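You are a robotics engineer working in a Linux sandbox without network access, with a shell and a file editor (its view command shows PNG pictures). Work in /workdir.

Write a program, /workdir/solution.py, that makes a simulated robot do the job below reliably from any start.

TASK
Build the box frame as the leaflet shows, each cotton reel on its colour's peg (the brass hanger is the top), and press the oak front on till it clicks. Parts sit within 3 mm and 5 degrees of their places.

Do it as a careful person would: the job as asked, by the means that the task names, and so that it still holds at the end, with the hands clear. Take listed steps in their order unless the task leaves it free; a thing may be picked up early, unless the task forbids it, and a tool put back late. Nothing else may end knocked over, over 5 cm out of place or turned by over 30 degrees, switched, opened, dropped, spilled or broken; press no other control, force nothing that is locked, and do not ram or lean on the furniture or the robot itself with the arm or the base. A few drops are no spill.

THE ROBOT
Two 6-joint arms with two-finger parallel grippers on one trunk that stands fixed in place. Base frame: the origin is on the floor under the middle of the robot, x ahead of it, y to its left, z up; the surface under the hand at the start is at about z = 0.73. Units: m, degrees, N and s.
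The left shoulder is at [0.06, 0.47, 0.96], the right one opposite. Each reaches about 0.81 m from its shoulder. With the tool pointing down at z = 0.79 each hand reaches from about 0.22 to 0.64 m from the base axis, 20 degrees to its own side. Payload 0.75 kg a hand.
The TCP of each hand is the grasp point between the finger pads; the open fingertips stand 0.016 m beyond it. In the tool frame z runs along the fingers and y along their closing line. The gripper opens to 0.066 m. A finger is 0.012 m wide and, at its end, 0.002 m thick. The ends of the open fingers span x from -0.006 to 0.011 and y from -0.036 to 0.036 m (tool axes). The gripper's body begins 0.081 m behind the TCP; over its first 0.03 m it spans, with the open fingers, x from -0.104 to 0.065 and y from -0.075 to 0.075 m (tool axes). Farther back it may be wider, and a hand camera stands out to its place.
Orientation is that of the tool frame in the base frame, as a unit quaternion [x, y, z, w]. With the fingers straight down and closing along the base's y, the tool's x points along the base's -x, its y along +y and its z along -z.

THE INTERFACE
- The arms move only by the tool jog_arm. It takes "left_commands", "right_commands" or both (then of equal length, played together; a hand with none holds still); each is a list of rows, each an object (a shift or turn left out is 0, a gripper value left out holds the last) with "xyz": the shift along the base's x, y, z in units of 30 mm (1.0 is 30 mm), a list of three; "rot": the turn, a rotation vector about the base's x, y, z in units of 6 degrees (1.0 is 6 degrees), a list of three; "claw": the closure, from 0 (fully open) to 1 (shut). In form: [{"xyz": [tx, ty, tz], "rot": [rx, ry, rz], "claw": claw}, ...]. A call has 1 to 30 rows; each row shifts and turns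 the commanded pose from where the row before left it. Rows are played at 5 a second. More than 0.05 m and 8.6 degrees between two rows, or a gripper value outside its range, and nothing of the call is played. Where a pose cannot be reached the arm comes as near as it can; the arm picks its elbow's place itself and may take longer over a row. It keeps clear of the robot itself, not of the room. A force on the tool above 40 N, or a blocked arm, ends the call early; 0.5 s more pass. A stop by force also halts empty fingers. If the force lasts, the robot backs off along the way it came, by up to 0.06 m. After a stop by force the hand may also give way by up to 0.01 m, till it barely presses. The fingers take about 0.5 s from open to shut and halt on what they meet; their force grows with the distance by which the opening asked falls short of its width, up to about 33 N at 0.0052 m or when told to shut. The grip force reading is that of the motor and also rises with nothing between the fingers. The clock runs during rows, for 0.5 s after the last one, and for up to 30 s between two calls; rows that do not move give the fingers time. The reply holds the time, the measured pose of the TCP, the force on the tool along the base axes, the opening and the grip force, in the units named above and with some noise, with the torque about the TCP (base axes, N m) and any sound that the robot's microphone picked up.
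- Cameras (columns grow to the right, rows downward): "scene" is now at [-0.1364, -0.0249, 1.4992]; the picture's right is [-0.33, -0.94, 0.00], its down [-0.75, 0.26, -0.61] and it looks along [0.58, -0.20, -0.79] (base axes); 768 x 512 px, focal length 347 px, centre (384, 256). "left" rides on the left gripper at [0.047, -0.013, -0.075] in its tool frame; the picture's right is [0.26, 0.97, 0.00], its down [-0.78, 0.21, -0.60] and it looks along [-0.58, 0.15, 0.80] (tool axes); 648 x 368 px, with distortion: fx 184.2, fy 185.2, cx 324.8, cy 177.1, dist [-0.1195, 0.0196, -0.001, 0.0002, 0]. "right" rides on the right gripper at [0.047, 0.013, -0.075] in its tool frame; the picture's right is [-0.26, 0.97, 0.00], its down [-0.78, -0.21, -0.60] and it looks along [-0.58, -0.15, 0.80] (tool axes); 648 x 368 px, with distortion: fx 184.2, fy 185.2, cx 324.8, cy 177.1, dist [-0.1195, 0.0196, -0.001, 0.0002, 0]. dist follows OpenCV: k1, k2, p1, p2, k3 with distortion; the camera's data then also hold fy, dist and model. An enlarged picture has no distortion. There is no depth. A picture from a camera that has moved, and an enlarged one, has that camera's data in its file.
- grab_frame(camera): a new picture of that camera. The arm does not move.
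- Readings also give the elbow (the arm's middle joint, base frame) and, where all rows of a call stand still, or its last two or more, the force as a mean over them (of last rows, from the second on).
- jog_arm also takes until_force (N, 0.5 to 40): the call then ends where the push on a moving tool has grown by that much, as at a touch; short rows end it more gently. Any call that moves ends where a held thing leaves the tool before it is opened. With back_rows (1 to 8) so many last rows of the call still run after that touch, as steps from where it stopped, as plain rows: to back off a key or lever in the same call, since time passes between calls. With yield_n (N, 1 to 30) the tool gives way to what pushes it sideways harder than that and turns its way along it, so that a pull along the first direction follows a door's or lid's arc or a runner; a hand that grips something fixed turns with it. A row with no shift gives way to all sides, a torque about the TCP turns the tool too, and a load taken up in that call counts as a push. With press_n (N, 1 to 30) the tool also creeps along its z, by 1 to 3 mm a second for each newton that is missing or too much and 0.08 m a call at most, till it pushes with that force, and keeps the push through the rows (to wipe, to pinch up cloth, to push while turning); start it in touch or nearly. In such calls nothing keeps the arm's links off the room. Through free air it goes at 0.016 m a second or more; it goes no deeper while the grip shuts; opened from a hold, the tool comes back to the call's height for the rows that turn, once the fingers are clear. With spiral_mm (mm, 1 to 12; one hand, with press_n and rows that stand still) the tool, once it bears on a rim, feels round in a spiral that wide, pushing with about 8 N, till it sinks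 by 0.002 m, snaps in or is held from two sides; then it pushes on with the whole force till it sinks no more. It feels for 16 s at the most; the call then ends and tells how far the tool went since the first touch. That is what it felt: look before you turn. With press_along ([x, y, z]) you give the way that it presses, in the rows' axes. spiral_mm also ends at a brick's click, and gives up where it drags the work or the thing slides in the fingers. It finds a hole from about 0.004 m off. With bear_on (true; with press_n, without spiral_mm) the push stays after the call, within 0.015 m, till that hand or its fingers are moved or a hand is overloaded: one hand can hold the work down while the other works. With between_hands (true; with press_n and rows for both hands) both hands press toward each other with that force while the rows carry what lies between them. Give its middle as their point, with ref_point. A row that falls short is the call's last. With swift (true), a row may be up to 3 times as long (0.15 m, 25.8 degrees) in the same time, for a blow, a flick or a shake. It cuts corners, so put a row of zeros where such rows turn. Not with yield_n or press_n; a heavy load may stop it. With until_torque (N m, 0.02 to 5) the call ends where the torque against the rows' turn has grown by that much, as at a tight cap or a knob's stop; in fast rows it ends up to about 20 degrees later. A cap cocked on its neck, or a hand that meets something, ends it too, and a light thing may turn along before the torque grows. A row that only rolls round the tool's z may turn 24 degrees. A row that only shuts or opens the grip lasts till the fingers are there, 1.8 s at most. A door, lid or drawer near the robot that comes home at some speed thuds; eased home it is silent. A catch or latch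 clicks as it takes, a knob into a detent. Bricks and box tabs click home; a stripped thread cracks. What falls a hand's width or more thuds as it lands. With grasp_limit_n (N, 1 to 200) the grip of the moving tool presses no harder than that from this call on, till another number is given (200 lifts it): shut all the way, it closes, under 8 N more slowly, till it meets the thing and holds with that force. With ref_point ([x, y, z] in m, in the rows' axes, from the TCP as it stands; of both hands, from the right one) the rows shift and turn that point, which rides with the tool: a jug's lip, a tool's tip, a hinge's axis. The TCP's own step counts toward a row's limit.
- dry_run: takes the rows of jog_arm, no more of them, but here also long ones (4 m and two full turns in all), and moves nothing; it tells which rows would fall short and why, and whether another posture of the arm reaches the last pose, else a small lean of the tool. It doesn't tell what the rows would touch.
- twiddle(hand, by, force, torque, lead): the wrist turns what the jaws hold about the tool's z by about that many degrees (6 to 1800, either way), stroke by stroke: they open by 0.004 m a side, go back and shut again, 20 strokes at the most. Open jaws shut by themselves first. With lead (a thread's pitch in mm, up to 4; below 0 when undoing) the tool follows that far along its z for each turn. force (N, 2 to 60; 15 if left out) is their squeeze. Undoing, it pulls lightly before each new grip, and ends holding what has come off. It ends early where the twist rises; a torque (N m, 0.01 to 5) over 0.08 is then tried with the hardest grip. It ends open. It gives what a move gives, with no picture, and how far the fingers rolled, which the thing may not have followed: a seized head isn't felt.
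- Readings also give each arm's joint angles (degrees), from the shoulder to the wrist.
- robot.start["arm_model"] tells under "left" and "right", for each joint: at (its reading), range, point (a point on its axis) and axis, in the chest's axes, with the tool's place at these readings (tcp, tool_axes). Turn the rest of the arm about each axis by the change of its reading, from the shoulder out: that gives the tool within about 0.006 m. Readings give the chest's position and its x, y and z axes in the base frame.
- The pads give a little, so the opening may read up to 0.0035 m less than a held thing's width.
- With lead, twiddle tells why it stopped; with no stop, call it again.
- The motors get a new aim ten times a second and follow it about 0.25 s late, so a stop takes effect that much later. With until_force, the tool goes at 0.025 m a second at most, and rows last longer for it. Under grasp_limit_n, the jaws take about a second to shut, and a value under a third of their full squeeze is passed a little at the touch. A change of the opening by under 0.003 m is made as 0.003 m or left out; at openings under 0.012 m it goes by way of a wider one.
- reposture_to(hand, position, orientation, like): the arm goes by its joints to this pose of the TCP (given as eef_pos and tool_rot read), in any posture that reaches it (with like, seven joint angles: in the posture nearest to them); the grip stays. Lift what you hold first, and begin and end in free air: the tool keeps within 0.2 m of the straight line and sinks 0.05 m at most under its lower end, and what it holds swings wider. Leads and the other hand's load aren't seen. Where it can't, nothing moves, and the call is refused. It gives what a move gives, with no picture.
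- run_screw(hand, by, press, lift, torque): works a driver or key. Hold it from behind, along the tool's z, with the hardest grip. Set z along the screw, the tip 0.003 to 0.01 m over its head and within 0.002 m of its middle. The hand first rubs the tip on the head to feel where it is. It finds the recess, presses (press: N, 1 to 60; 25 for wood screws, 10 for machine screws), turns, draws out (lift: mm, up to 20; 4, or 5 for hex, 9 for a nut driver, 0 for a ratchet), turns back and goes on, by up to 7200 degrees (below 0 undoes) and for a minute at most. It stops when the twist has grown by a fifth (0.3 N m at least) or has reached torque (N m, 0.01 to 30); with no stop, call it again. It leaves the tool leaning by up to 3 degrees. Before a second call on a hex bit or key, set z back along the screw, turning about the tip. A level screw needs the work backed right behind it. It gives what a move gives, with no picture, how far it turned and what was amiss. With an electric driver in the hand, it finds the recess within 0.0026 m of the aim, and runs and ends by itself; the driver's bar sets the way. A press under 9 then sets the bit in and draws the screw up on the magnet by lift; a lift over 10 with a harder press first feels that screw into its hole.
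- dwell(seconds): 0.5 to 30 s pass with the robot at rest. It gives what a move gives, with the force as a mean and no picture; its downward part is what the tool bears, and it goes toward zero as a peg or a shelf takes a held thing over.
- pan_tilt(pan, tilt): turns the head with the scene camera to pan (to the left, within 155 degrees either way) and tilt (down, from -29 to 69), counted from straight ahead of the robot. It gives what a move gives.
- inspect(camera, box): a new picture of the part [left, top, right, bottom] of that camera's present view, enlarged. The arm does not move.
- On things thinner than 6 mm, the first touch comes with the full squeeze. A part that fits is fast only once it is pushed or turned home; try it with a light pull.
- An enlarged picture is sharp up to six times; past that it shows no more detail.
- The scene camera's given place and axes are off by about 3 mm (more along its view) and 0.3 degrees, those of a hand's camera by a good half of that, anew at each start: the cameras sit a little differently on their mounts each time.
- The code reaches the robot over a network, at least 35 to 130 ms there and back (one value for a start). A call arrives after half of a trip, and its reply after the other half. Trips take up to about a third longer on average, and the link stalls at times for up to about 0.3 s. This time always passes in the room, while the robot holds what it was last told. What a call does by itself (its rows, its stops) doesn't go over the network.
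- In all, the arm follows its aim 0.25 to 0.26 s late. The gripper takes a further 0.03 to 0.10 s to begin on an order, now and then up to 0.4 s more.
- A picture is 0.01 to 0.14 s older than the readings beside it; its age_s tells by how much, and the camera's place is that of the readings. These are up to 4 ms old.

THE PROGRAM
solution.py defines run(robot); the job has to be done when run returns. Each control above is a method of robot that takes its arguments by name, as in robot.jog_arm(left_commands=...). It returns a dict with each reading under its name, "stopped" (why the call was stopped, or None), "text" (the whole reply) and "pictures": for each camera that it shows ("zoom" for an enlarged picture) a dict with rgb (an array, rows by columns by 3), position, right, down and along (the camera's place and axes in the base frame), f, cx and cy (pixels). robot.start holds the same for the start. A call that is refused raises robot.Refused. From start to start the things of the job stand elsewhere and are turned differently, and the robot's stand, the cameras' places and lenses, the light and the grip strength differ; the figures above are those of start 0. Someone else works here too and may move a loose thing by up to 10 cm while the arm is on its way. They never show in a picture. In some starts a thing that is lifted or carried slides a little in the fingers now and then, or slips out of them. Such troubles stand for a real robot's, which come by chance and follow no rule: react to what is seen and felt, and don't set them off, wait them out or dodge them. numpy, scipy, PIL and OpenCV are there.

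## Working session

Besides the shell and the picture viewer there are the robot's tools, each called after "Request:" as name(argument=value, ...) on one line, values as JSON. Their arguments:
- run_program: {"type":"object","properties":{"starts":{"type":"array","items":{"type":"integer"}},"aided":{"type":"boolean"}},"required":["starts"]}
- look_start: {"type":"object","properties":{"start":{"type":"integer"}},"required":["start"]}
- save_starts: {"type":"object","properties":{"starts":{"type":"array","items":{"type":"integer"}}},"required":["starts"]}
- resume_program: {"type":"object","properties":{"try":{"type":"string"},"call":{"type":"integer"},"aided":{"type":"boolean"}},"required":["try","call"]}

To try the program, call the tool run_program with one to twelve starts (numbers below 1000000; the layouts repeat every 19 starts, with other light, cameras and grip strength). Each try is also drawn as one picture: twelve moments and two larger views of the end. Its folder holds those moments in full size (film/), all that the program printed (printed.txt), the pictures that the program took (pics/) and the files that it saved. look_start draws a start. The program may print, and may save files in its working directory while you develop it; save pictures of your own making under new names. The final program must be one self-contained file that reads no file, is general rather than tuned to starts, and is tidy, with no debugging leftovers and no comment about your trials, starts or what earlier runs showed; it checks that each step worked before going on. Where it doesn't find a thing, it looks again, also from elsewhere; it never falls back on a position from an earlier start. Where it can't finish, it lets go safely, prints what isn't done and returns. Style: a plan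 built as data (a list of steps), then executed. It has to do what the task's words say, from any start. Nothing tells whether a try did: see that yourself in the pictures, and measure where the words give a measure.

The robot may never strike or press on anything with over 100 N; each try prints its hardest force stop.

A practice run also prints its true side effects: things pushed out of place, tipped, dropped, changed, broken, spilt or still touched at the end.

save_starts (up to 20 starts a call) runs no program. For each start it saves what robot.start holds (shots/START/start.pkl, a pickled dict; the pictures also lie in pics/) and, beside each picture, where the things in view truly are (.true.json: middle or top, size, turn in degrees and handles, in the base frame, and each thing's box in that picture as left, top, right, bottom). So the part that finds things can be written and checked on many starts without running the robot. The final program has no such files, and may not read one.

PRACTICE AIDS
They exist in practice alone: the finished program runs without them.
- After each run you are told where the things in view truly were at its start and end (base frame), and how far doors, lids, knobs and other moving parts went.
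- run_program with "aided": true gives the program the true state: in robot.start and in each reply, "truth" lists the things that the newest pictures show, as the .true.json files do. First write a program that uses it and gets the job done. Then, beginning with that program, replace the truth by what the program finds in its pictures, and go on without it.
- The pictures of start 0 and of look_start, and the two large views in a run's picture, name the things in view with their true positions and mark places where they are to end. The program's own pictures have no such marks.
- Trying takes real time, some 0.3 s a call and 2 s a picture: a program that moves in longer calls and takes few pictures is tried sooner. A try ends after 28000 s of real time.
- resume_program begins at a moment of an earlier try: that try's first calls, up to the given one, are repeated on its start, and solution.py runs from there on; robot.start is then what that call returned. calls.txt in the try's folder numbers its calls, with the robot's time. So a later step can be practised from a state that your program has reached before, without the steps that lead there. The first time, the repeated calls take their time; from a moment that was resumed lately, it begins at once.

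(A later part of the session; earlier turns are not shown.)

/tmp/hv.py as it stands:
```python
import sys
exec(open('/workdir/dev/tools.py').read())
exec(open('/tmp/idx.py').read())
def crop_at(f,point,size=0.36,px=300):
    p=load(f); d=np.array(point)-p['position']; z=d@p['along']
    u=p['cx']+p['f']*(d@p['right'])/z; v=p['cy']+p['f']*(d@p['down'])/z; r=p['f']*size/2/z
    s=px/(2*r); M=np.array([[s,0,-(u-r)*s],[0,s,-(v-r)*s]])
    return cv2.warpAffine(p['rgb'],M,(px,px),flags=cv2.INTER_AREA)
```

```bash
cd /workdir; cat dev/i_bench.py; sed -n 545,600p runs/053_start155/log.txt
```

```text
# ---------------------------------------------------------------- the workbench: finding and following things

class Thing(Frame):
    def __init__(self, belief, name, kind):
        super().__init__(belief, np.eye(4), loose(0, 0))
        self.name, self.kind, self.is_reel = name, kind, kind.mark in REEL_COLOURS
        self.placed = self.known = self.watched = False

    def put(self, local, freedom, carrier=None):
        super().put(local, freedom, carrier)
        self.placed = self.known = True


@lru_cache(32)
def joined(*pieces):
    """One body from several, each given as (body, flattened pose). Each strip shades the felt or the rack more."""
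    whole = Body([part for body, T in pieces for part in moved(body.parts, np.reshape(T, (4, 4)))])
    strips = sum(body.high[0] > 0.05 for body, _ in pieces[1:])
    for solid in whole.solids:
        solid.colour -= {"felt": 0.1 * strips, "rack": 0.045 * (strips - len(RACK_SLOTS))}.get(solid.material, 0)
    return whole


def flat(shifts, spin, T):
    """The freedom (mm, degrees) of a thing at T to slide and spin on the table, along its own axes."""
    return loose((shifts, shifts, 0.2), (0.05, 0.05, spin), inv(T))


class Bench:
    """The robot and all that it knows of the things in front of it."""

    def __init__(self, robot):
        self.robot, self.belief, self.reply = robot, Belief(), robot.start
        self.arms = self.left, self.right = [Arm(robot, self.belief, side, self.take_in) for side in SHOULDER]
        self.fingers = {arm: Frame(self.belief, np.eye(4), loose(0.3, 0.4), arm) for arm in self.arms}
        self.things, self.head, self.clicked = [], None, False
        self.brink = np.inf    # the table is known to reach this near to the robot
        self.back, self.rack = self.add("back", BACK), self.add("rack", RACK)
        self.leaflet, self.wall = self.add("leaflet", LEAFLET), self.add("wall", Kind(WALL, WALL, "wall", []))

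    def add(self, name, kind):
        self.things.append(Thing(self.belief, name, kind))
        return self.things[-1]

    def take_in(self, reply):
        self.reply = reply
        self.clicked |= any(sound in str(reply.get("heard")) for sound in ("snap", "click"))
        for arm in self.arms:
            arm.read(reply)

    def other(self, arm):
        return self.left if arm is self.right else self.right

    def named(self, name):
        return next((thing for thing in self.things if thing.name == name), None)

    def load(self, carrier):
        return [thing for thing in self.things if thing.known and thing.carrier is carrier]

    def aim_head(self, pan=-8, tilt=49):
        self.take_in(self.robot.pan_tilt(pan=pan, tilt=tilt))
        picture = self.robot.grab_frame(camera="scene")["pictures"]["scene"]
        self.head = Camera(self.robot, self.belief, "scene", picture, camera_pose(picture), loose((3, 3, 5), 0.3))

    def riders(self, thing):
        """The strips that stand in a thing; they are matched as one body with it."""
        return [t for t in self.load(thing) if len(t.kind.twins) == 2]

    def figure(self, thing, riders=None):
        if thing not in (self.back, self.rack):
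            return thing.kind.body
        pieces = [(thing.kind.body, np.eye(4))] + [(t.kind.body, t.local) for t in riders or self.riders(thing)]
        return joined(*[(body, tuple(T.round(4).ravel())) for body, T in pieces])

    def scenery(self, *but):
        """All that may hide a thing or show behind it."""
        things = [t for t in self.things if t.known and t not in but]
        whole = [t for t in things if not set(self.riders(t)) & set(but)]
        skipped = [rider for thing in [*but, *whole] for rider in self.riders(thing)]
        things = [(self.figure(t) if t in whole else t.kind.body, t.T) for t in things if t not in skipped]
        return things + self.left.bodies() + self.right.bodies() + [(TRUNK, np.eye(4))]

    def grip_axes(self, thing):
        """Turns a step of a held thing about the finger pads, in the tool's axes, into a step in its own frame."""
        axes = np.kron(np.eye(2), thing.local[:3, :3].T) @ lever(FINGERTIP - 6 * MM * UP, thing.local[:3, 3])
        roll = 0.3 if thing.carrier.width < 10 * MM else 1        # a strip that is held by its faces hardly rolls
        return axes * [1, 1, 1, roll, 1, 1]

    def doubt(self, thing):
        """How a thing may have shifted unnoticed."""
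        if thing.carrier in self.arms:
            return self.grip_axes(thing) @ loose((3, 0.3, 3), (3, 4, 0.3))
        rest = thing.kind.rests[0]
        if thing.carrier is self.rack or abs(thing.T[2, 3] - rest[2, 3]) < 2 * MM:
            return flat(4, 2, thing.T)
        return loose((2, 2, 4), 0.4 / norm(thing.kind.body.high - thing.kind.body.low), inv(thing.T))

    def match(self, view, frame, body, others, least):
        """Fit a body near its believed pose, and learn from that if it matches at least so well."""
        view.T, T = view.camera.T, frame.T
        slopes = frame.slopes(T[:3, 3]) - view.camera.slopes(T[:3, 3])
        floor = loose(0.12 + 0.25 * norm(T[:3, 3] - view.eye), 0.08)
        before = slopes @ self.belief.spread @ slopes.T + floor @ floor.T
        fit = Fit(view, body, T, np.linalg.cholesky(before), others)
        if fit.passes(least):
            self.belief.learn(slopes, step_between(T, fit.T), before, fit.spread)
        return fit

    def reading(self, thing, views, lead):
        """Fit a thing in each of the views, beginning with one of them; returns the fits and the belief after them."""
        fits = {}
        for view in sorted(views, key=lambda view: view is not lead):
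            least = max([FAIR_MATCH] + [0.65 * fit.match for fit in fits.values() if fit.passes()])
            fits[view] = self.match(view, thing, self.figure(thing), self.scenery(thing), least)
        return [fits[view] for view in views], self.belief.snapshot()

    def observe(self, thing, *views):
        """Learn from views of a thing; tells whether it was seen (None: it is hidden).

        Unless it matches well where it should be, it is also sought farther off, beginning with each view in turn.
        """
        doubt, undo, best, weights = self.doubt(thing), self.belief.snapshot(), (-1, [], None), None
        scopes = (1, 3) if thing.carrier in self.arms and views[1:] else (1,)
        for scope, lead in [(0, views[0]), *itertools.product(scopes, views)]:
            if best[0] < 0.9 - 0.1 * scope:
                undo()
                thing.blur(scope * doubt)
                fits, adopt = self.reading(thing, views, lead)
                weights = weights or [np.clip(fit.expected, 1, 60) for fit in fits]
                score = np.average([fit.match for fit in fits], weights=weights) - 0.07 * scope
                best = max(best, (score, fits, adopt), key=lambda item: item[0])
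        _, fits, adopt = best
        adopt()
        if any(fit.passes() for fit in fits):
            return True
        return False if any(fit.expected > 20 and fit.match < 0.35 for fit in fits) else None

    def observe_fingers(self, arm, view):
        hand = hand_body(round(arm.width / MM))
        others = [(Body(hand.parts[2:], 9), arm.T)] + [item for item in self.scenery() if item[0] is not hand]
        self.match(view, self.fingers[arm], Body(finger_shape(arm.width), MM), others, 0.6)

    def chart(self, camera, x, y, width=0.85):
        middle = np.array([x, y, TABLE])
        for arm in self.arms:
            arm.drift()
        return Chart(camera.enlarge_at(middle, width), camera, middle)

    def find_wall(self, chart):
        """The wall on the right ends where the table's hue begins."""
        x, y = np.meshgrid(np.arange(0.3, 0.6, 0.01), np.arange(-0.85, -0.55, 0.002))
        at = chart.project(np.dstack([x, y, np.full_like(x, TABLE)]))
        hue = np.median(cv2.remap(chart.tints, np.float32(at), None, cv2.INTER_LINEAR)[..., 1:], 1)
        edge = y[np.argmax(norm(hue - tints(np.log(COLOURS["table"]))[1:]) < norm(hue - np.median(hue[:40], 0))), 0]
        self.wall.put(shift(0, edge, TABLE), loose(0, 0))

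    def taken(self, thing):
        """The places on the table where other things stand."""
        return [(t.kind.hull, t.T) for t in self.load(None) if t is not thing]

    def find(self, thing, charts, hints=()):
        """Seek a thing all over the table, and at the poses given as hints.

        Once strips stand in the back they may hide its hanger; it is then taken to head about as it did.
        """
        body, others = self.figure(thing, self.load(thing)), self.scenery(thing, *self.load(thing))
        pattern = thing.kind.pattern or body
        taken = self.taken(thing)
        rough = [(score, T, chart) for chart in charts
                 for score, T in chart.candidates(pattern, thing.kind.rests, taken, 3)]
        for T in hints:
            chart = min(charts, key=lambda chart: norm(chart.middle - T[:3, 3]))
            rough.append((chart.likeness(chart.swatch(pattern, T, others, 600))[0], T, chart))
        rough.sort(key=lambda item: -item[0])
        size, best = norm(body.high - body.low), (0, None)
        freedom = loose((30 * size + 2, 30 * size + 2, 0), (0, 0, 4 if len(thing.kind.rests) > 1 else 0))
        for (_, T, chart), flip in itertools.product(rough[:5], headings(180 if thing is self.back else 360)):
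            fit = Fit(chart, body, T @ flip, freedom, others)
            swatch = chart.swatch(pattern, fit.T, others, 1500)
            boxed = thing is self.back and self.riders(thing)
            if fit.count > 10 and (fit.T[:, 0] @ thing.T[:, 0] > 0 if boxed else chart.bears(swatch, thing.kind.mark)):
                merit = fit.match * chart.likeness(swatch)[0]
                best = max(best, (merit, fit.T, chart), key=lambda item: item[0])
        if best[0] > (0.1 if thing is self.leaflet else 0.25):
            thing.put(best[1], flat(8, 1.5, best[1]))
            self.observe(thing, best[2])

    def find_fallen(self, thing, charts, hints):
        """Seek a small part, however it lies, in charts of the same place from several cameras."""
        for landmark in (self.back, self.rack):
            self.observe(landmark, *charts)
        kind, body, others, undo = thing.kind, thing.kind.body, self.scenery(thing), self.belief.snapshot()
        freedom = loose(3, np.minimum(0.4 / (body.high - body.low)[[2, 0, 0]], 10))

        def likeliest(poses):
            return sorted(poses, key=lambda T: sum(c.likeness(c.swatch(body, T, others, 600))[0] for c in charts))[-2:]

        def variants(T):
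            return [shift(*T[:3, 3]) @ slant for slant in SLANTS] if thing.is_reel else [T, T @ turn(x=np.pi)]

        def trial(T, lead):
            undo()
            thing.put(T, freedom)
            fits, adopt = self.reading(thing, charts, lead)
            score = np.average([fit.match for fit in fits], weights=[np.clip(fit.expected, 12, 60) for fit in fits])
            coloured = any(fit.passes() and chart.bears(chart.swatch(body, thing.T, others, 600), kind.mark)
                           for fit, chart in zip(fits, charts))
            sunk = (apply(thing.T, body.corners)[:, 2].min() < TABLE - 5 * MM
                    or clearance(thing.T[None, :3, 3], [(RACK.hull, self.rack.T)]) < 0)
            upright = min(0.03 * thing.T[2, 2], 0.15 * thing.T[2, 2])
            return score * (1 if coloured and not sunk else 0.5) + upright, thing.T, adopt

        fallen = [shift(z=-drop) @ thing.T for drop in np.arange(0, thing.T[2, 3] - TABLE, 6 * MM)]
        toppled = [[T @ pose((0, -side * way * MM, 0), (side * 72 * DEG, 0, 0))
                    for T in fallen[-6:] for way in (10, 15, 20)] for side in (-1, 1)]
        groups = [hints, fallen, *toppled,
                  [T for _, T in charts[0].candidates(body, kind.rests, self.taken(thing), 2)],
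                  *map(variants, tumbled(kind, charts, others, 6))]
        trials = [trial(T, charts[0]) for group in groups for T in likeliest(group)]
        for count in (3, 1):
            best = sorted(trials, key=lambda item: -item[0])[:count]
            trials += [trial(T, lead) for _, T, _ in best for lead in charts]
            trials += [trial(T, charts[0]) for T in likeliest(variants(best[0][1]))]
        score, _, adopt = max(trials, key=lambda item: item[0])
        (adopt if score > 0.55 else undo)()
[615]   obs rack True s.63n396|s.62n392 [-0.  0.  0. -0.  0.  0.]
[620]   obs back True s.86n98 r.79n303 l.64n171|s.86n98 r.80n301 l.64n172|r.77n299 s.86n98 l.64n171|l.60n162 s.87n95 r.79n299 [ 0.1  0.   0.  -0.  -0.  -0. ]
[620]   obs right short divider True s.82n18 r.84n91 l.80n58 [ 1.1 -0.3  1.  -0.7 -0.   0.1]
[621]   settled [-0.7  0.  -2.9  0.2  0.4 -0.1]
[624]   obs back True s.91n110 r.81n331 l.64n286|s.87n107 r.81n330 l.64n287|r.81n329 s.92n110 l.64n287|l.62n282 s.88n107 r.82n332 [ 0.   0.1 -0.  -0.   0.   0. ]
[624]   obs right short divider True s.93n24 r.92n125 l.81n59 [ 0.  -0.1 -0.  -0.1  0.   0. ]
[625]   settled [ 0.5  0.3 -0.1 -0.1 -0.3  0. ]
[630]   LOWER -0.3 [-0.5  0.5 -0.3  0.1 -0.4 -0. ] [-5.6, 14.8, 7.7]
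[631]   grip left 15.8 0.0158
[635]   obs back True s.78n129 r.67n335 l.59n193|s.81n130 r.67n334 l.60n196|r.67n334 s.77n129 l.59n193|l.60n199 s.81n131 r.67n334 [ 0.  0.  0.  0. -0.  0.]
[635]   obs right short divider True s.00n0- r.66n63 l.84n110|s.00n0- r.65n62 l.77n98|r.65n62 s.00n0- l.77n98|l.87n107 s.00n0- r.62n58 [ 0.2  0.   0.2  0.5 -0.2  0. ]
[635]   MISFIT confirm right short divider 0.6 [ 0.2  0.   0.2  0.5 -0.2  0. ]
[638]   obs back True s.78n128 l.60n240 r.69n375|s.81n129 l.60n241 r.69n378|l.62n252 s.78n128 r.69n378|r.69n376 s.77n128 l.60n242 [ 0.  0.  0. -0. -0. -0.]
[638]   obs top lining True s.00n0- l.70n10- r.95n72 [ 0.  -0.  -0.   0.  -0.1  0.1]
[638]   obs bottom lining True s.00n29 l.78n22 r.94n67 [ 0.4 -0.1 -0.1  0.  -0.   0. ]
[638]   obs left lining True s.00n0- l.97n37 r.00n49 [-0.   0.  -0.  -0.   0.1 -0. ]
[638]   obs right lining True s.00n9- l.00n63 r.92n74 [-0.2  0.1 -0.  -0.  -0.1  0. ]
[638]   obs upper long divider True s.00n0- l.59n88 r.19n23-|s.00n0- l.58n87 r.17n16-|l.58n87 s.00n0- r.17n16-|r.18n23- s.00n0- l.58n87 [ 0.2  0.1 -0.1 -0.3 -0.1  0.1]
[638]   obs lower long divider False s.00n0- l.16n31- r.23n26-|s.00n0- l.25n40- r.40n44-|l.25n40- s.00n0- r.40n44-|r.40n44- s.00n0- l.25n40- [0. 0. 0. 0. 0. 0.]
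[638]   obs left short divider True s.77n6- l.64n54 r.67n47|s.80n7- l.66n58 r.70n50|l.66n58 s.00n0- r.70n50|r.67n45 s.00n0- l.68n57 [ 0.  -0.1  0.1 -0.2 -0.1 -0.1]
[638]   obs right short divider True s.00n0- l.31n40- r.59n57|s.00n0- l.41n37- r.58n54|l.41n37- s.00n0- r.58n54|r.58n54 s.00n0- l.62n63 [-0.1 -1.5 -1.  -0.3 -0.1 -0. ]
[638] TROUBLE step 19 Lost the lower long divider is not where it was fit mount audit
[639]   grip left 25.8 0.0257
[643]   grip left 66.0 0.0659
[644]   grip right 66.0 0.0661
[647] FALLEN lower long divider True [384.  -43.7 765.6 -10.3  -0.1  91. ] []
[647] PLAN right short divider right c0.2 tip[ 0.  0. -2.] lean-10 cam180 | None | right c0.0 tip[ 0.  0. -2.] lean-10 cam180
[650]   obs back True s.82n442 [-0. -0.  0. -0. -0. -0.]
[650]   obs oak front True s.79n104|s.79n104 [-0.  0.  0.  0. -0. -0.]
[651]    fit right fingers 0.33 n33 [-0.  -0.1 -0.  -0.   0.   0. ] 
[651]   obs back True r.60n157|r.60n154 [-0.1  0.   0.  -0.  -0.   0. ]
[651]   obs right short divider True r.42n50|r.59n55 [-0.7  0.7  3.4  2.2  0.5  0.5]
[652]   settled [-0.5 -0.2 -2.3 -0.2  0.1 -0.3]
[653]    fit right fingers 0.32 n36 [-0. -0.  0. -0.  0.  0.] 
[653]   obs back True r.54n258|r.55n260 [-0.  0. -0. -0.  0.  0.]
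[653]   obs right short divider True r.64n76|r.66n83 [-0.1 -0.1 -0.  -0.1 -0.  -0.1]
[653]   settled [-0.7 -0.2 -2.1 -0.3 -0.  -0.1]
[656]   grip right 0.0 0.0038
[662]   obs right short divider True s.77n127 l.52n84 r.00n56|s.78n126 l.56n80 r.98n56|l.60n90 s.66n109 r.00n56|r.00n55 s.77n124 l.55n85- [ 1.6 -0.1 -3.1  0.3 -0.9  0. ]
[665]   LOWER -0.9 [-0.5  0.2 -0.9  0.   0.1  0.2] [-2.5, 0.2, 13.5]
[666]   grip right 23.8 0.0238
[667] PLAN left short divider right c0.3 tip[ 0.  0. -2.] lean10 cam180 | None | right c0.0 tip[ 0.  0. -2.] lean10 cam180
[670]   obs back True s.86n303 [ 0.  0. -0.  0.  0.  0.]
[670]   obs rack True s.89n275 [-0. -0.  0.  0.  0.  0.]
[671]    fit right fingers 0.25 n35 [ 0.   0.1  0.  -0.   0.  -0. ] 
[671]   obs back True r.64n152|r.64n153 [ 0.  0.  0. -0.  0.  0.]
[671]   obs left short divider True r.46n72|r.87n68 [-0.1  0.  -2.2 -4.2 -0.2  0.3]
[672]   settled [ 0.4 -0.9 -0.6  0.2 -0.3  0.1]
[673]    fit right fingers 0.31 n37 [ 0.  0.  0. -0.  0.  0.] 
[673]   obs back True r.53n190|r.53n191 [-0. -0. -0.  0. -0. -0.]
[673]   obs left short divider True r.63n48|r.86n98 [  1.1  -2.4 -11.3  -3.   -2.3   0.3]
[674]   settled [ 0.7  0.3 -0.5  0.1 -0.1  0. ]
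[676] TROUBLE step 19 Crowded the fingers cannot get at the left short divider g recover mount set_down fetch pick_up take seize approach
[677]   grip right 27.8 0.0238
[680] PLAN lower long divider right c0.3 tip[-45.   0.  -2.] lean10 cam180 | None | right c0.1 tip[-45.   0.  -2.] lean10 cam180
[682]   obs back True s.18n65-|s.83n271 [ 1.6 -5.1 -0.1  0.  -0.   1.8]
```

```bash
cd /workdir; cat /tmp/pp.py; cat /tmp/v2.py; python /tmp/v2.py 053_start155 636 638; ls runs/053_start155/ov | grep -E "^0?63[5-9]|^0?64[0-7]" | head -40
```

```text
exec(open('/workdir/dev/tools.py').read())
ims=[]; H=int(os.environ.get('H',380))
for a in sys.argv[1:]:
    if 'start' in a: R=Replay(a); continue
    im=np.array(Image.open(R.files[int(a)]).convert('RGB')); ims.append(label(cv2.resize(im,(im.shape[1]*H//im.shape[0],H),interpolation=cv2.INTER_AREA),a))
C=int(os.environ.get('C',3)); sheet([np.hstack(ims[i:i+C]) for i in range(0,len(ims),C)],1)
exec(open('/tmp/hv.py').read())
run=sys.argv[1]; ns=[int(x) for x in sys.argv[2:]]
ix,calls=index(run)
ims=[]
for n,t,k,f,p in ix:
    if n in ns or len(ns)==2 and ns[0]<=n<=ns[1]:
        im=load(f)['rgb']; h,w=im.shape[:2]; s=min(500/w,340/h); im=cv2.resize(im,None,fx=s,fy=s,interpolation=cv2.INTER_AREA); o=np.zeros((340,500,3),'u1'); o[:im.shape[0],:im.shape[1]]=im[:340,:500]
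        ims.append(label(o,f'{n} {k} {t}'))
print(len(ims)); sheet(ims,3)
3
0635.jpg
0636.jpg
0637.jpg
0638.jpg
0645.jpg
0646.jpg
0647.jpg
```

```bash
cd /workdir; cat dev/d_vision.py; cat dev/c_shapes.py
```

```text
# ---------------------------------------------------------------- pictures, and fitting bodies to their edges

def camera_pose(picture):
    u, _, vt = np.linalg.svd(np.column_stack([picture["right"], picture["down"], picture["along"]]))
    T = shift(*picture["position"])
    T[:3, :3] = u @ vt
    return T


class View:
    """A picture with the pose that its camera is believed to have."""

    def __init__(self, picture, camera):
        self.camera, self.T = camera, camera.T
        self.rgb = cv2.GaussianBlur(np.asarray(picture["rgb"], np.float32), (0, 0), 0.6)
        self.size = np.array(self.rgb.shape[1::-1])
        self.focal = np.array([picture["f"], picture.get("fy", picture["f"])])
        self.centre = np.array([picture["cx"], picture["cy"]]) - 0.5
        self.lens = np.array(picture.get("dist", np.zeros(5)), float)

    @property
    def eye(self):
        return self.T[:3, 3]

    def distort(self, xy):
        k1, k2, p1, p2, k3 = self.lens
        x, y = xy[..., 0], xy[..., 1]
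        r = x * x + y * y
        return np.stack([x * k + 2 * p1 * x * y + p2 * (r + 2 * x * x),
                         y * k + p1 * (r + 2 * y * y) + 2 * p2 * x * y], -1)

    def project(self, points):
        p = apply(inv(self.T), points)
        return self.distort(p[..., :2] / np.maximum(p[..., 2:], 1e-3)) * self.focal + self.centre

    def rays(self, pixels):
        seen = xy = (np.asarray(pixels) - self.centre) / self.focal
        for _ in range(25 if self.lens.any() else 0):
            xy = xy + 0.8 * (seen - self.distort(xy))
        return unit(np.concatenate([xy, np.ones_like(xy[..., :1])], -1)) @ self.T[:3, :3].T

    def on_plane(self, pixels, z):
        rays = self.rays(pixels)
        return self.eye + rays * (z - self.eye[2]) / rays[..., 2:]

    def shows(self, pixels, margin=3):
        return ((pixels > margin) & (pixels < self.size - 1 - margin)).all(-1)

    def sample(self, pixels):
        return cv2.remap(self.rgb, np.float32(np.clip(pixels, -9, 9999)), None, cv2.INTER_CUBIC,
                         borderMode=cv2.BORDER_REPLICATE)


# Brightness counts for less than hue, since shadows change it.
WEIGH_COLOUR = np.array([[1 / 3, 1 / 3, 1 / 3], [1.1, 0, -1.1], [0.9, -1.8, 0.9]]).T


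class Edges:
    """The edge points of a body that a view should show, and how well the picture answers beside each."""
    PITCH = 0.5

    def __init__(self, view, body, T, others, reach, most=900):
        points, R = apply(T, body.points), T[:3, :3]
        facing = np.einsum("nkj,nj->nk", body.normals, unit(view.eye - points) @ R) > 0.0
        sharp = (body.normals[:, 0] * body.normals[:, 1]).sum(1) < 0.85
        ids = np.flatnonzero(facing.any(1) & (sharp | ~facing.all(1)) & view.shows(view.project(points), 4))
        ids = ids[::1 + len(ids) // (4 * most)]
        points = points[ids]
        at = view.project(points)
        along = view.project(points + 1e-5 * body.tangents[ids] @ R.T) - at
        span = norm(along) * 1e5 * body.lengths[ids]
        across = unit(along)[:, ::-1] * [1, -1]
        beside = [view.rays(at + offset * across) for offset in (0.3, -0.3, 1.5, -1.5, 6, -6)]
        depth, colour, owner = cast(view.eye, np.vstack([unit(points - view.eye), *beside]), [(body, T), *others])
        depth, owner, colour = depth.reshape(7, -1), owner.reshape(7, -1), (colour @ WEIGH_COLOUR).reshape(7, -1, 3)
        distance = norm(points - view.eye)
        close, wide, widest = colour[1::2] - colour[2::2]
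        hidden = (depth[0] < distance - 0.3 * MM) | ((owner > 0) & (depth < distance - 2 * MM))[:5].any(0)
        inner, strength, outer = ((step * wide).sum(1) for step in (close, wide, widest))
        keep = np.flatnonzero(~hidden & (norm(close) > 0.2) & (norm(wide) > 0.2) & (span > 0.7)
                              & (inner > 0.45 * strength) & (outer < 1.7 * strength) & (outer > -0.3 * strength))
        keep = keep[np.unique(np.linspace(0, len(keep) - 1, min(most, len(keep))).astype(int))]
        self.ids, self.points, self.at, self.across = ids[keep], points[keep], at[keep], across[keep]
        self.contrast = wide[keep]
        self.weight = np.clip(span[keep] / 4, 0, 1) * np.clip(norm(self.contrast) / 0.6, 0, 1)
        self.reach, self.view = reach, view
        moves = np.stack([((view.project(self.points + 1e-5 * e) - self.at) * self.across).sum(1) * 1e5
                          for e in np.eye(3)], 1)
        self.slopes = np.hstack([moves, np.cross(self.points - T[:3, 3], moves)])
        self.answer = self.read_profiles() if len(keep) else np.zeros((0, 4 * reach + 1))

    def read_profiles(self):
        """The change of colour across each edge, as a share of the expected one, at offsets within reach."""
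        offsets = np.arange(-self.reach - 1, self.reach + 1.01, self.PITCH)
        line = self.at[:, None] + offsets[:, None] * self.across[:, None]
        beside = (self.across[:, ::-1] * [-1, 1])[:, None]
        rgb = sum(self.view.sample(line + k * beside) for k in (-1, 0, 1)) / 3
        change = (rgb[:, 4:] - rgb[:, :-4]) / (gaussian_filter1d(rgb, 12, axis=1)[:, 2:-2] + 6) @ WEIGH_COLOUR
        ahead = np.einsum("nsc,nc->ns", change, unit(self.contrast))
        aside = np.sqrt(np.maximum((change ** 2).sum(2) - ahead ** 2, 0))
        return (ahead - 0.3 * aside) / (0.6 * np.clip(norm(self.contrast), 0.3, 1.5))[:, None]

    def nearest(self, window):
        """For each point the offset of the best edge near it, and how strong that is (0: none)."""
        r = self.answer
        offsets = (np.arange(1, r.shape[1] - 1) * self.PITCH) - self.reach
        peak = (r[:, 1:-1] >= r[:, :-2]) & (r[:, 1:-1] > r[:, 2:]) & (r[:, 1:-1] > 0.2) & (np.abs(offsets) <= window)
        merit = np.where(peak, np.minimum(r[:, 1:-1], 1.2) * np.exp(-(offsets / window) ** 2), 0)
        rows, k = np.arange(len(r)), merit.argmax(1)
        a, b, c = r[rows, k], r[rows, k + 1], r[rows, k + 2]
        fine = np.clip(0.5 * (a - c) / np.minimum(a - 2 * b + c, -1e-6), -0.5, 0.5)
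        return offsets[k] + fine * self.PITCH, np.where(merit[rows, k] > 0, np.clip(b / 0.6, 0, 1), 0)

    def search(self, freedom, rng):
        """The likeliest step, in units of the columns of freedom, by a narrowing random search."""
        pick = rng.permutation(len(self.at))[:300]
        slopes, weight, answer = self.slopes[pick] @ freedom, self.weight[pick], np.clip(self.answer[pick], 0, 0.7)
        answer[:, [0, -1]] = 0
        count = freedom.shape[1]
        stiffness = slopes.T @ slopes / len(pick)
        steps = np.vstack([np.zeros(count), rng.normal(size=(900, count))])
        for blur in np.geomspace(max(self.reach / 7, 1), 0.7, 6):
            soft = gaussian_filter1d(maximum_filter1d(answer, 1 + 2 * int(blur), axis=1), blur / self.PITCH, axis=1)
            jitter = np.linalg.cholesky(np.linalg.inv(stiffness / (0.7 * blur) ** 2 + 5 * np.eye(count)))
            for _ in range(2):
                k = np.clip(np.rint((steps @ slopes.T + self.reach) / self.PITCH), 0, soft.shape[1] - 1).astype(int)
                merit = soft[np.arange(len(pick)), k] @ weight / weight.sum() - 0.003 * (steps ** 2).sum(1)
                best = steps[np.argsort(-merit)[:25]]
                steps = np.vstack([best, np.repeat(best, 12, 0) + rng.normal(size=(300, count)) @ jitter.T])
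        return best[0]


SLACK, FAIR_MATCH = 0.45 * MM, 0.42


class Fit:
    """A body's pose in a view, sought near a guess. The columns of freedom are the guess's likely errors."""

    def __init__(self, view, body, guess, freedom, others=()):
        self.T, self.spread = guess, freedom @ freedom.T
        self.match = self.count = self.expected = 0.0
        rng = np.random.default_rng(0)
        step = np.zeros(freedom.shape[1])
        edges = Edges(view, body, guess, others, 4, 300)
        if len(edges.at) < 8:
            return
        reach = int(np.clip(2.5 * np.percentile(norm(edges.slopes @ freedom), 80), 4, 70))
        for share in (1, 0.3) if reach > 15 else (1,):
            edges = Edges(view, body, self.T, others, max(4, int(reach * share)), 300)
            if len(edges.at) < 8:
                return
            step += share * edges.search(share * freedom, rng)
            self.T = nudged(guess, freedom @ step)
        slack = np.clip(SLACK * np.median(norm(edges.slopes[:, :3])), 1.2, 2.5)
        for window in (2.5 * slack, 1.7 * slack):
            self.edges = edges = Edges(view, body, self.T, others, int(window + 2))
            if len(edges.at) < 8:
                return
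            offset, strength = edges.nearest(window)
            slopes, more = edges.slopes @ freedom, np.zeros_like(step)
            for scale in window * np.array([0.5, 0.35, 0.25, 0.2, 0.2]):
                weight = edges.weight * strength / (1 + ((offset - slopes @ more) / scale) ** 2)
                stiffness = slopes.T @ (slopes * weight[:, None]) + np.eye(len(step))
                more = np.linalg.solve(stiffness, slopes.T @ (weight * offset) - step)
            step += more
            self.T = nudged(guess, freedom @ step)
        self.miss = offset - slopes @ more
        self.good = (strength > 0) & (np.abs(self.miss) < slack)
        self.count, self.expected = edges.weight @ self.good, edges.weight.sum()
        bearings = np.arange(12) * 15 * DEG
        facing = edges.weight[:, None] * (edges.across @ [np.cos(bearings), np.sin(bearings)]) ** 4
        overall = self.count / self.expected
        self.match = (overall + ((self.good @ facing + 6 * overall) / (facing.sum(0) + 6)).min()) / 2
        self.spread = freedom @ np.linalg.inv(stiffness) @ freedom.T

    def passes(self, least=FAIR_MATCH):
        return self.match > least and self.count > 12


def loose(shifts, turns, T=None):
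    """Freedom for a Fit: errors along and about the base's axes or those of T, in mm and degrees."""
    R = np.eye(3) if T is None else T[:3, :3]
    return np.kron(np.eye(2), R) * np.r_[np.ones(3) * shifts * MM, np.ones(3) * turns * DEG]


# ---------------------------------------------------------------- the kit, its rack, the room and the hands (mm)

PEGS = [(x, y) for y in (55, 0, -55) for x in (-65, 0, 65)]


def back_shape():
    """The origin is under the middle of the board; x runs along it and y toward the hanger."""
    rim = moulding(100, 85, [(3.2, 10), (3.2, 18.3), (7.8, 18.3), (7.8, 10)])
    pegs = [lathe([(2.95, 20), (2.95, 35.8), (1.7, 38)], x, y, 16) for x, y in PEGS]
    return millimetres([(slabs((122, 106.8, 2.7), (122, 106.8, 9.8)), "board"),
                        (slabs((94.5, 79.5, 10), (94.5, 79.5, 19), (93.5, 78.5, 20)), "felt"),
                        (lathe([(14.7, 2), (14.7, 3.2)], 0, 121.5, 16) + block(-22.3, 22.3, 106, 107, 2, 3.2), "brass")]
                       + [(points, "oak") for points in rim] + [(points, "beech") for points in pegs])


def strip_shape(material, thickness, middles, ends):
    """A strip along x about its centre, from the right halves of its middle pieces and its right end pieces."""
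    outlines = [half + [(-x, z) for x, z in half] for half in middles]
    outlines += [[(side * x, z) for x, z in piece] for piece in ends for side in (-1, 1)]
    return millimetres([([(x, side * thickness / 2, z) for x, z in outline for side in (-1, 1)], material)
                        for outline in outlines])


def lining_shape(end, notch):
    return strip_shape("paint", 8, [[(end, 7), (end, -20.6), (end - 1.5, -21)],
                                    [(notch - 2.8, 7), (notch - 2.8, 17.3), (notch - 4.2, 21)]],
                       [[(notch + 2.8, 7), (notch + 2.8, 17.3), (notch + 4.2, 21), (end, 21), (end, 7)]])


def long_divider_shape():
    return strip_shape("walnut", 5, [[(94.25, -0.2), (94.25, -13.2), (92.45, -16)],
                                     [(29.5, -0.2), (29.5, 13), (28.15, 16)]],
                       [[(35.5, -0.2), (35.5, 13), (36.85, 16), (94.25, 16), (94.25, -0.2)],
                        [(94.25, 16), (103, 16), (103, 3.4), (94.25, 3.4)]])


def short_divider_shape():
    return strip_shape("birch", 5, [[(79.25, 0.2), (79.25, 16)], [(24.5, 0.2), (24.5, -13), (23.15, -16)]],
                       [[(30.5, 0.2), (30.5, -13), (31.85, -16), (77.45, -16), (79.25, -13), (79.25, 0.2)],
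                        [(79.25, 16), (88, 16), (88, 3.4), (79.25, 3.4)]])


def reel_shape(colour):
    return millimetres([(lathe([(13, -13.9), (13, -10)]), "beech"), (lathe([(13, 10), (13, 13.9)]), "beech"),
                        (lathe([(12.15, -10), (12.15, 10)]), colour),
                        (lathe([(11.05, -13.95), (11.05, 13.95)]), colour),
                        (lathe([(3.75, -14), (3.75, 14)], count=12), "hole")])


def front_shape():
    walls = moulding(122, 107, [(0, 0), (0, 46.5), (-12.2, 46.5), (-12.2, 0)])
    rim = moulding(122, 107, [(0, 46.5), (0, 54), (-21.8, 54), (-24, 51.8), (-24, 46.5)])
    return millimetres([(points, "oak") for points in walls + rim])


RACK_SLOTS = (np.arange(8) - 3.5) * 36


def rack_shape():
    gaps = np.repeat([4.7, 3.2], 4)
    teeth = [block(x - 5.5, x + 5.5, a, b, 6, 15.5) for x in (-55, 55)
             for a, b in zip([-142, *(RACK_SLOTS + gaps)], [*(RACK_SLOTS - gaps), 140.5])]
    return millimetres([(points, "rack") for points in [block(-65, 65, -142, 140.5, 0, 6)] + teeth])


def leaflet_shape():
    """The sheet, then its title and figures. The origin is the middle of its foot; it leans back toward +x."""
    figures = [block(-0.5, 0, y - 32, y + 32, z - 28, z + 28) for y in (-135, 0, 135) for z in (45, 212)]
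    parts = [(block(0, 3, -210, 210, 0, 300), "paper"), (block(-0.5, 0, -190, 195, 268, 288), "table")]
    return moved(millimetres(parts + [(points, "rack") for points in figures]), turn(y=30 * DEG))


def moved(parts, T):
    return [(apply(T, points), material) for points, material in parts]


def finger_shape(width):
    """In the tool's frame, at this opening."""
    tip = [(x, y, 15.9) for x in (-2.06, 7.82) for y in (0, 1.76)]
    root = [(-21.8, 5.4, -40), (24, 5.4, -40), (-21.8, 26, -40), (19, 26, -40)]
    return millimetres([([(x, side * (width / MM / 2 + y), z) for x, y, z in tip + root], "robot") for side in (-1, 1)])


@lru_cache(None)
def hand_body(opening):
    """The hand at an opening in whole mm, with its two cameras."""
    knuckle = [(x, y, z) for x, z in ((21, -33), (31, -48), (27, -66), (-20, -33), (-27, -66)) for y in (5, 30)]
    knuckles = [[(x, side * (opening / 2 + y), z) for x, y, z in knuckle] for side in (-1, 1)]
    blocks = [block(-30, 32, -78, 78, -115, -66), block(30, 65, -32, 32, -115, -78),
              block(-104, -30, -26, 26, -145, -82), block(-45, 45, -45, 45, -230, -115)]
    return Body(finger_shape(opening * MM) + millimetres([(points, "robot") for points in knuckles + blocks]), 8 * MM)


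def blocks_body(material, *sizes, spacing=10 * MM):
    return Body(millimetres([(block(*size), material) for size in sizes]), spacing)


LINK = blocks_body("robot", (-35, 35, -40, 40, -25, 310), spacing=30 * MM)
TABLE_TOP = blocks_body("table", (-500, 2000, -2000, 2000, 600, 730), spacing=9)
TRUNK = blocks_body("robot", (-400, 167, -600, 600, 700, 835), (-40, 135, -560, -380, 835, 1000),
                    (-40, 135, 380, 560, 835, 1000), spacing=9)
WALL = blocks_body("wall", (-300, 1000, -300, 0, 0, 900))
```

View /tmp/a.png

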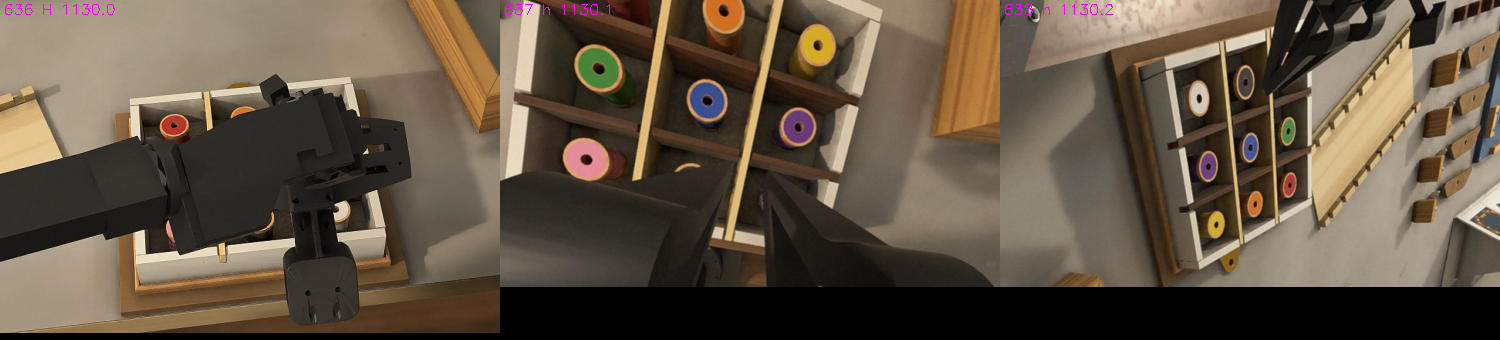

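View /workdir/runs/053_start155/ov/0638.jpg

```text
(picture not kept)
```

View /workdir/runs/053_start155/ov/0637.jpg

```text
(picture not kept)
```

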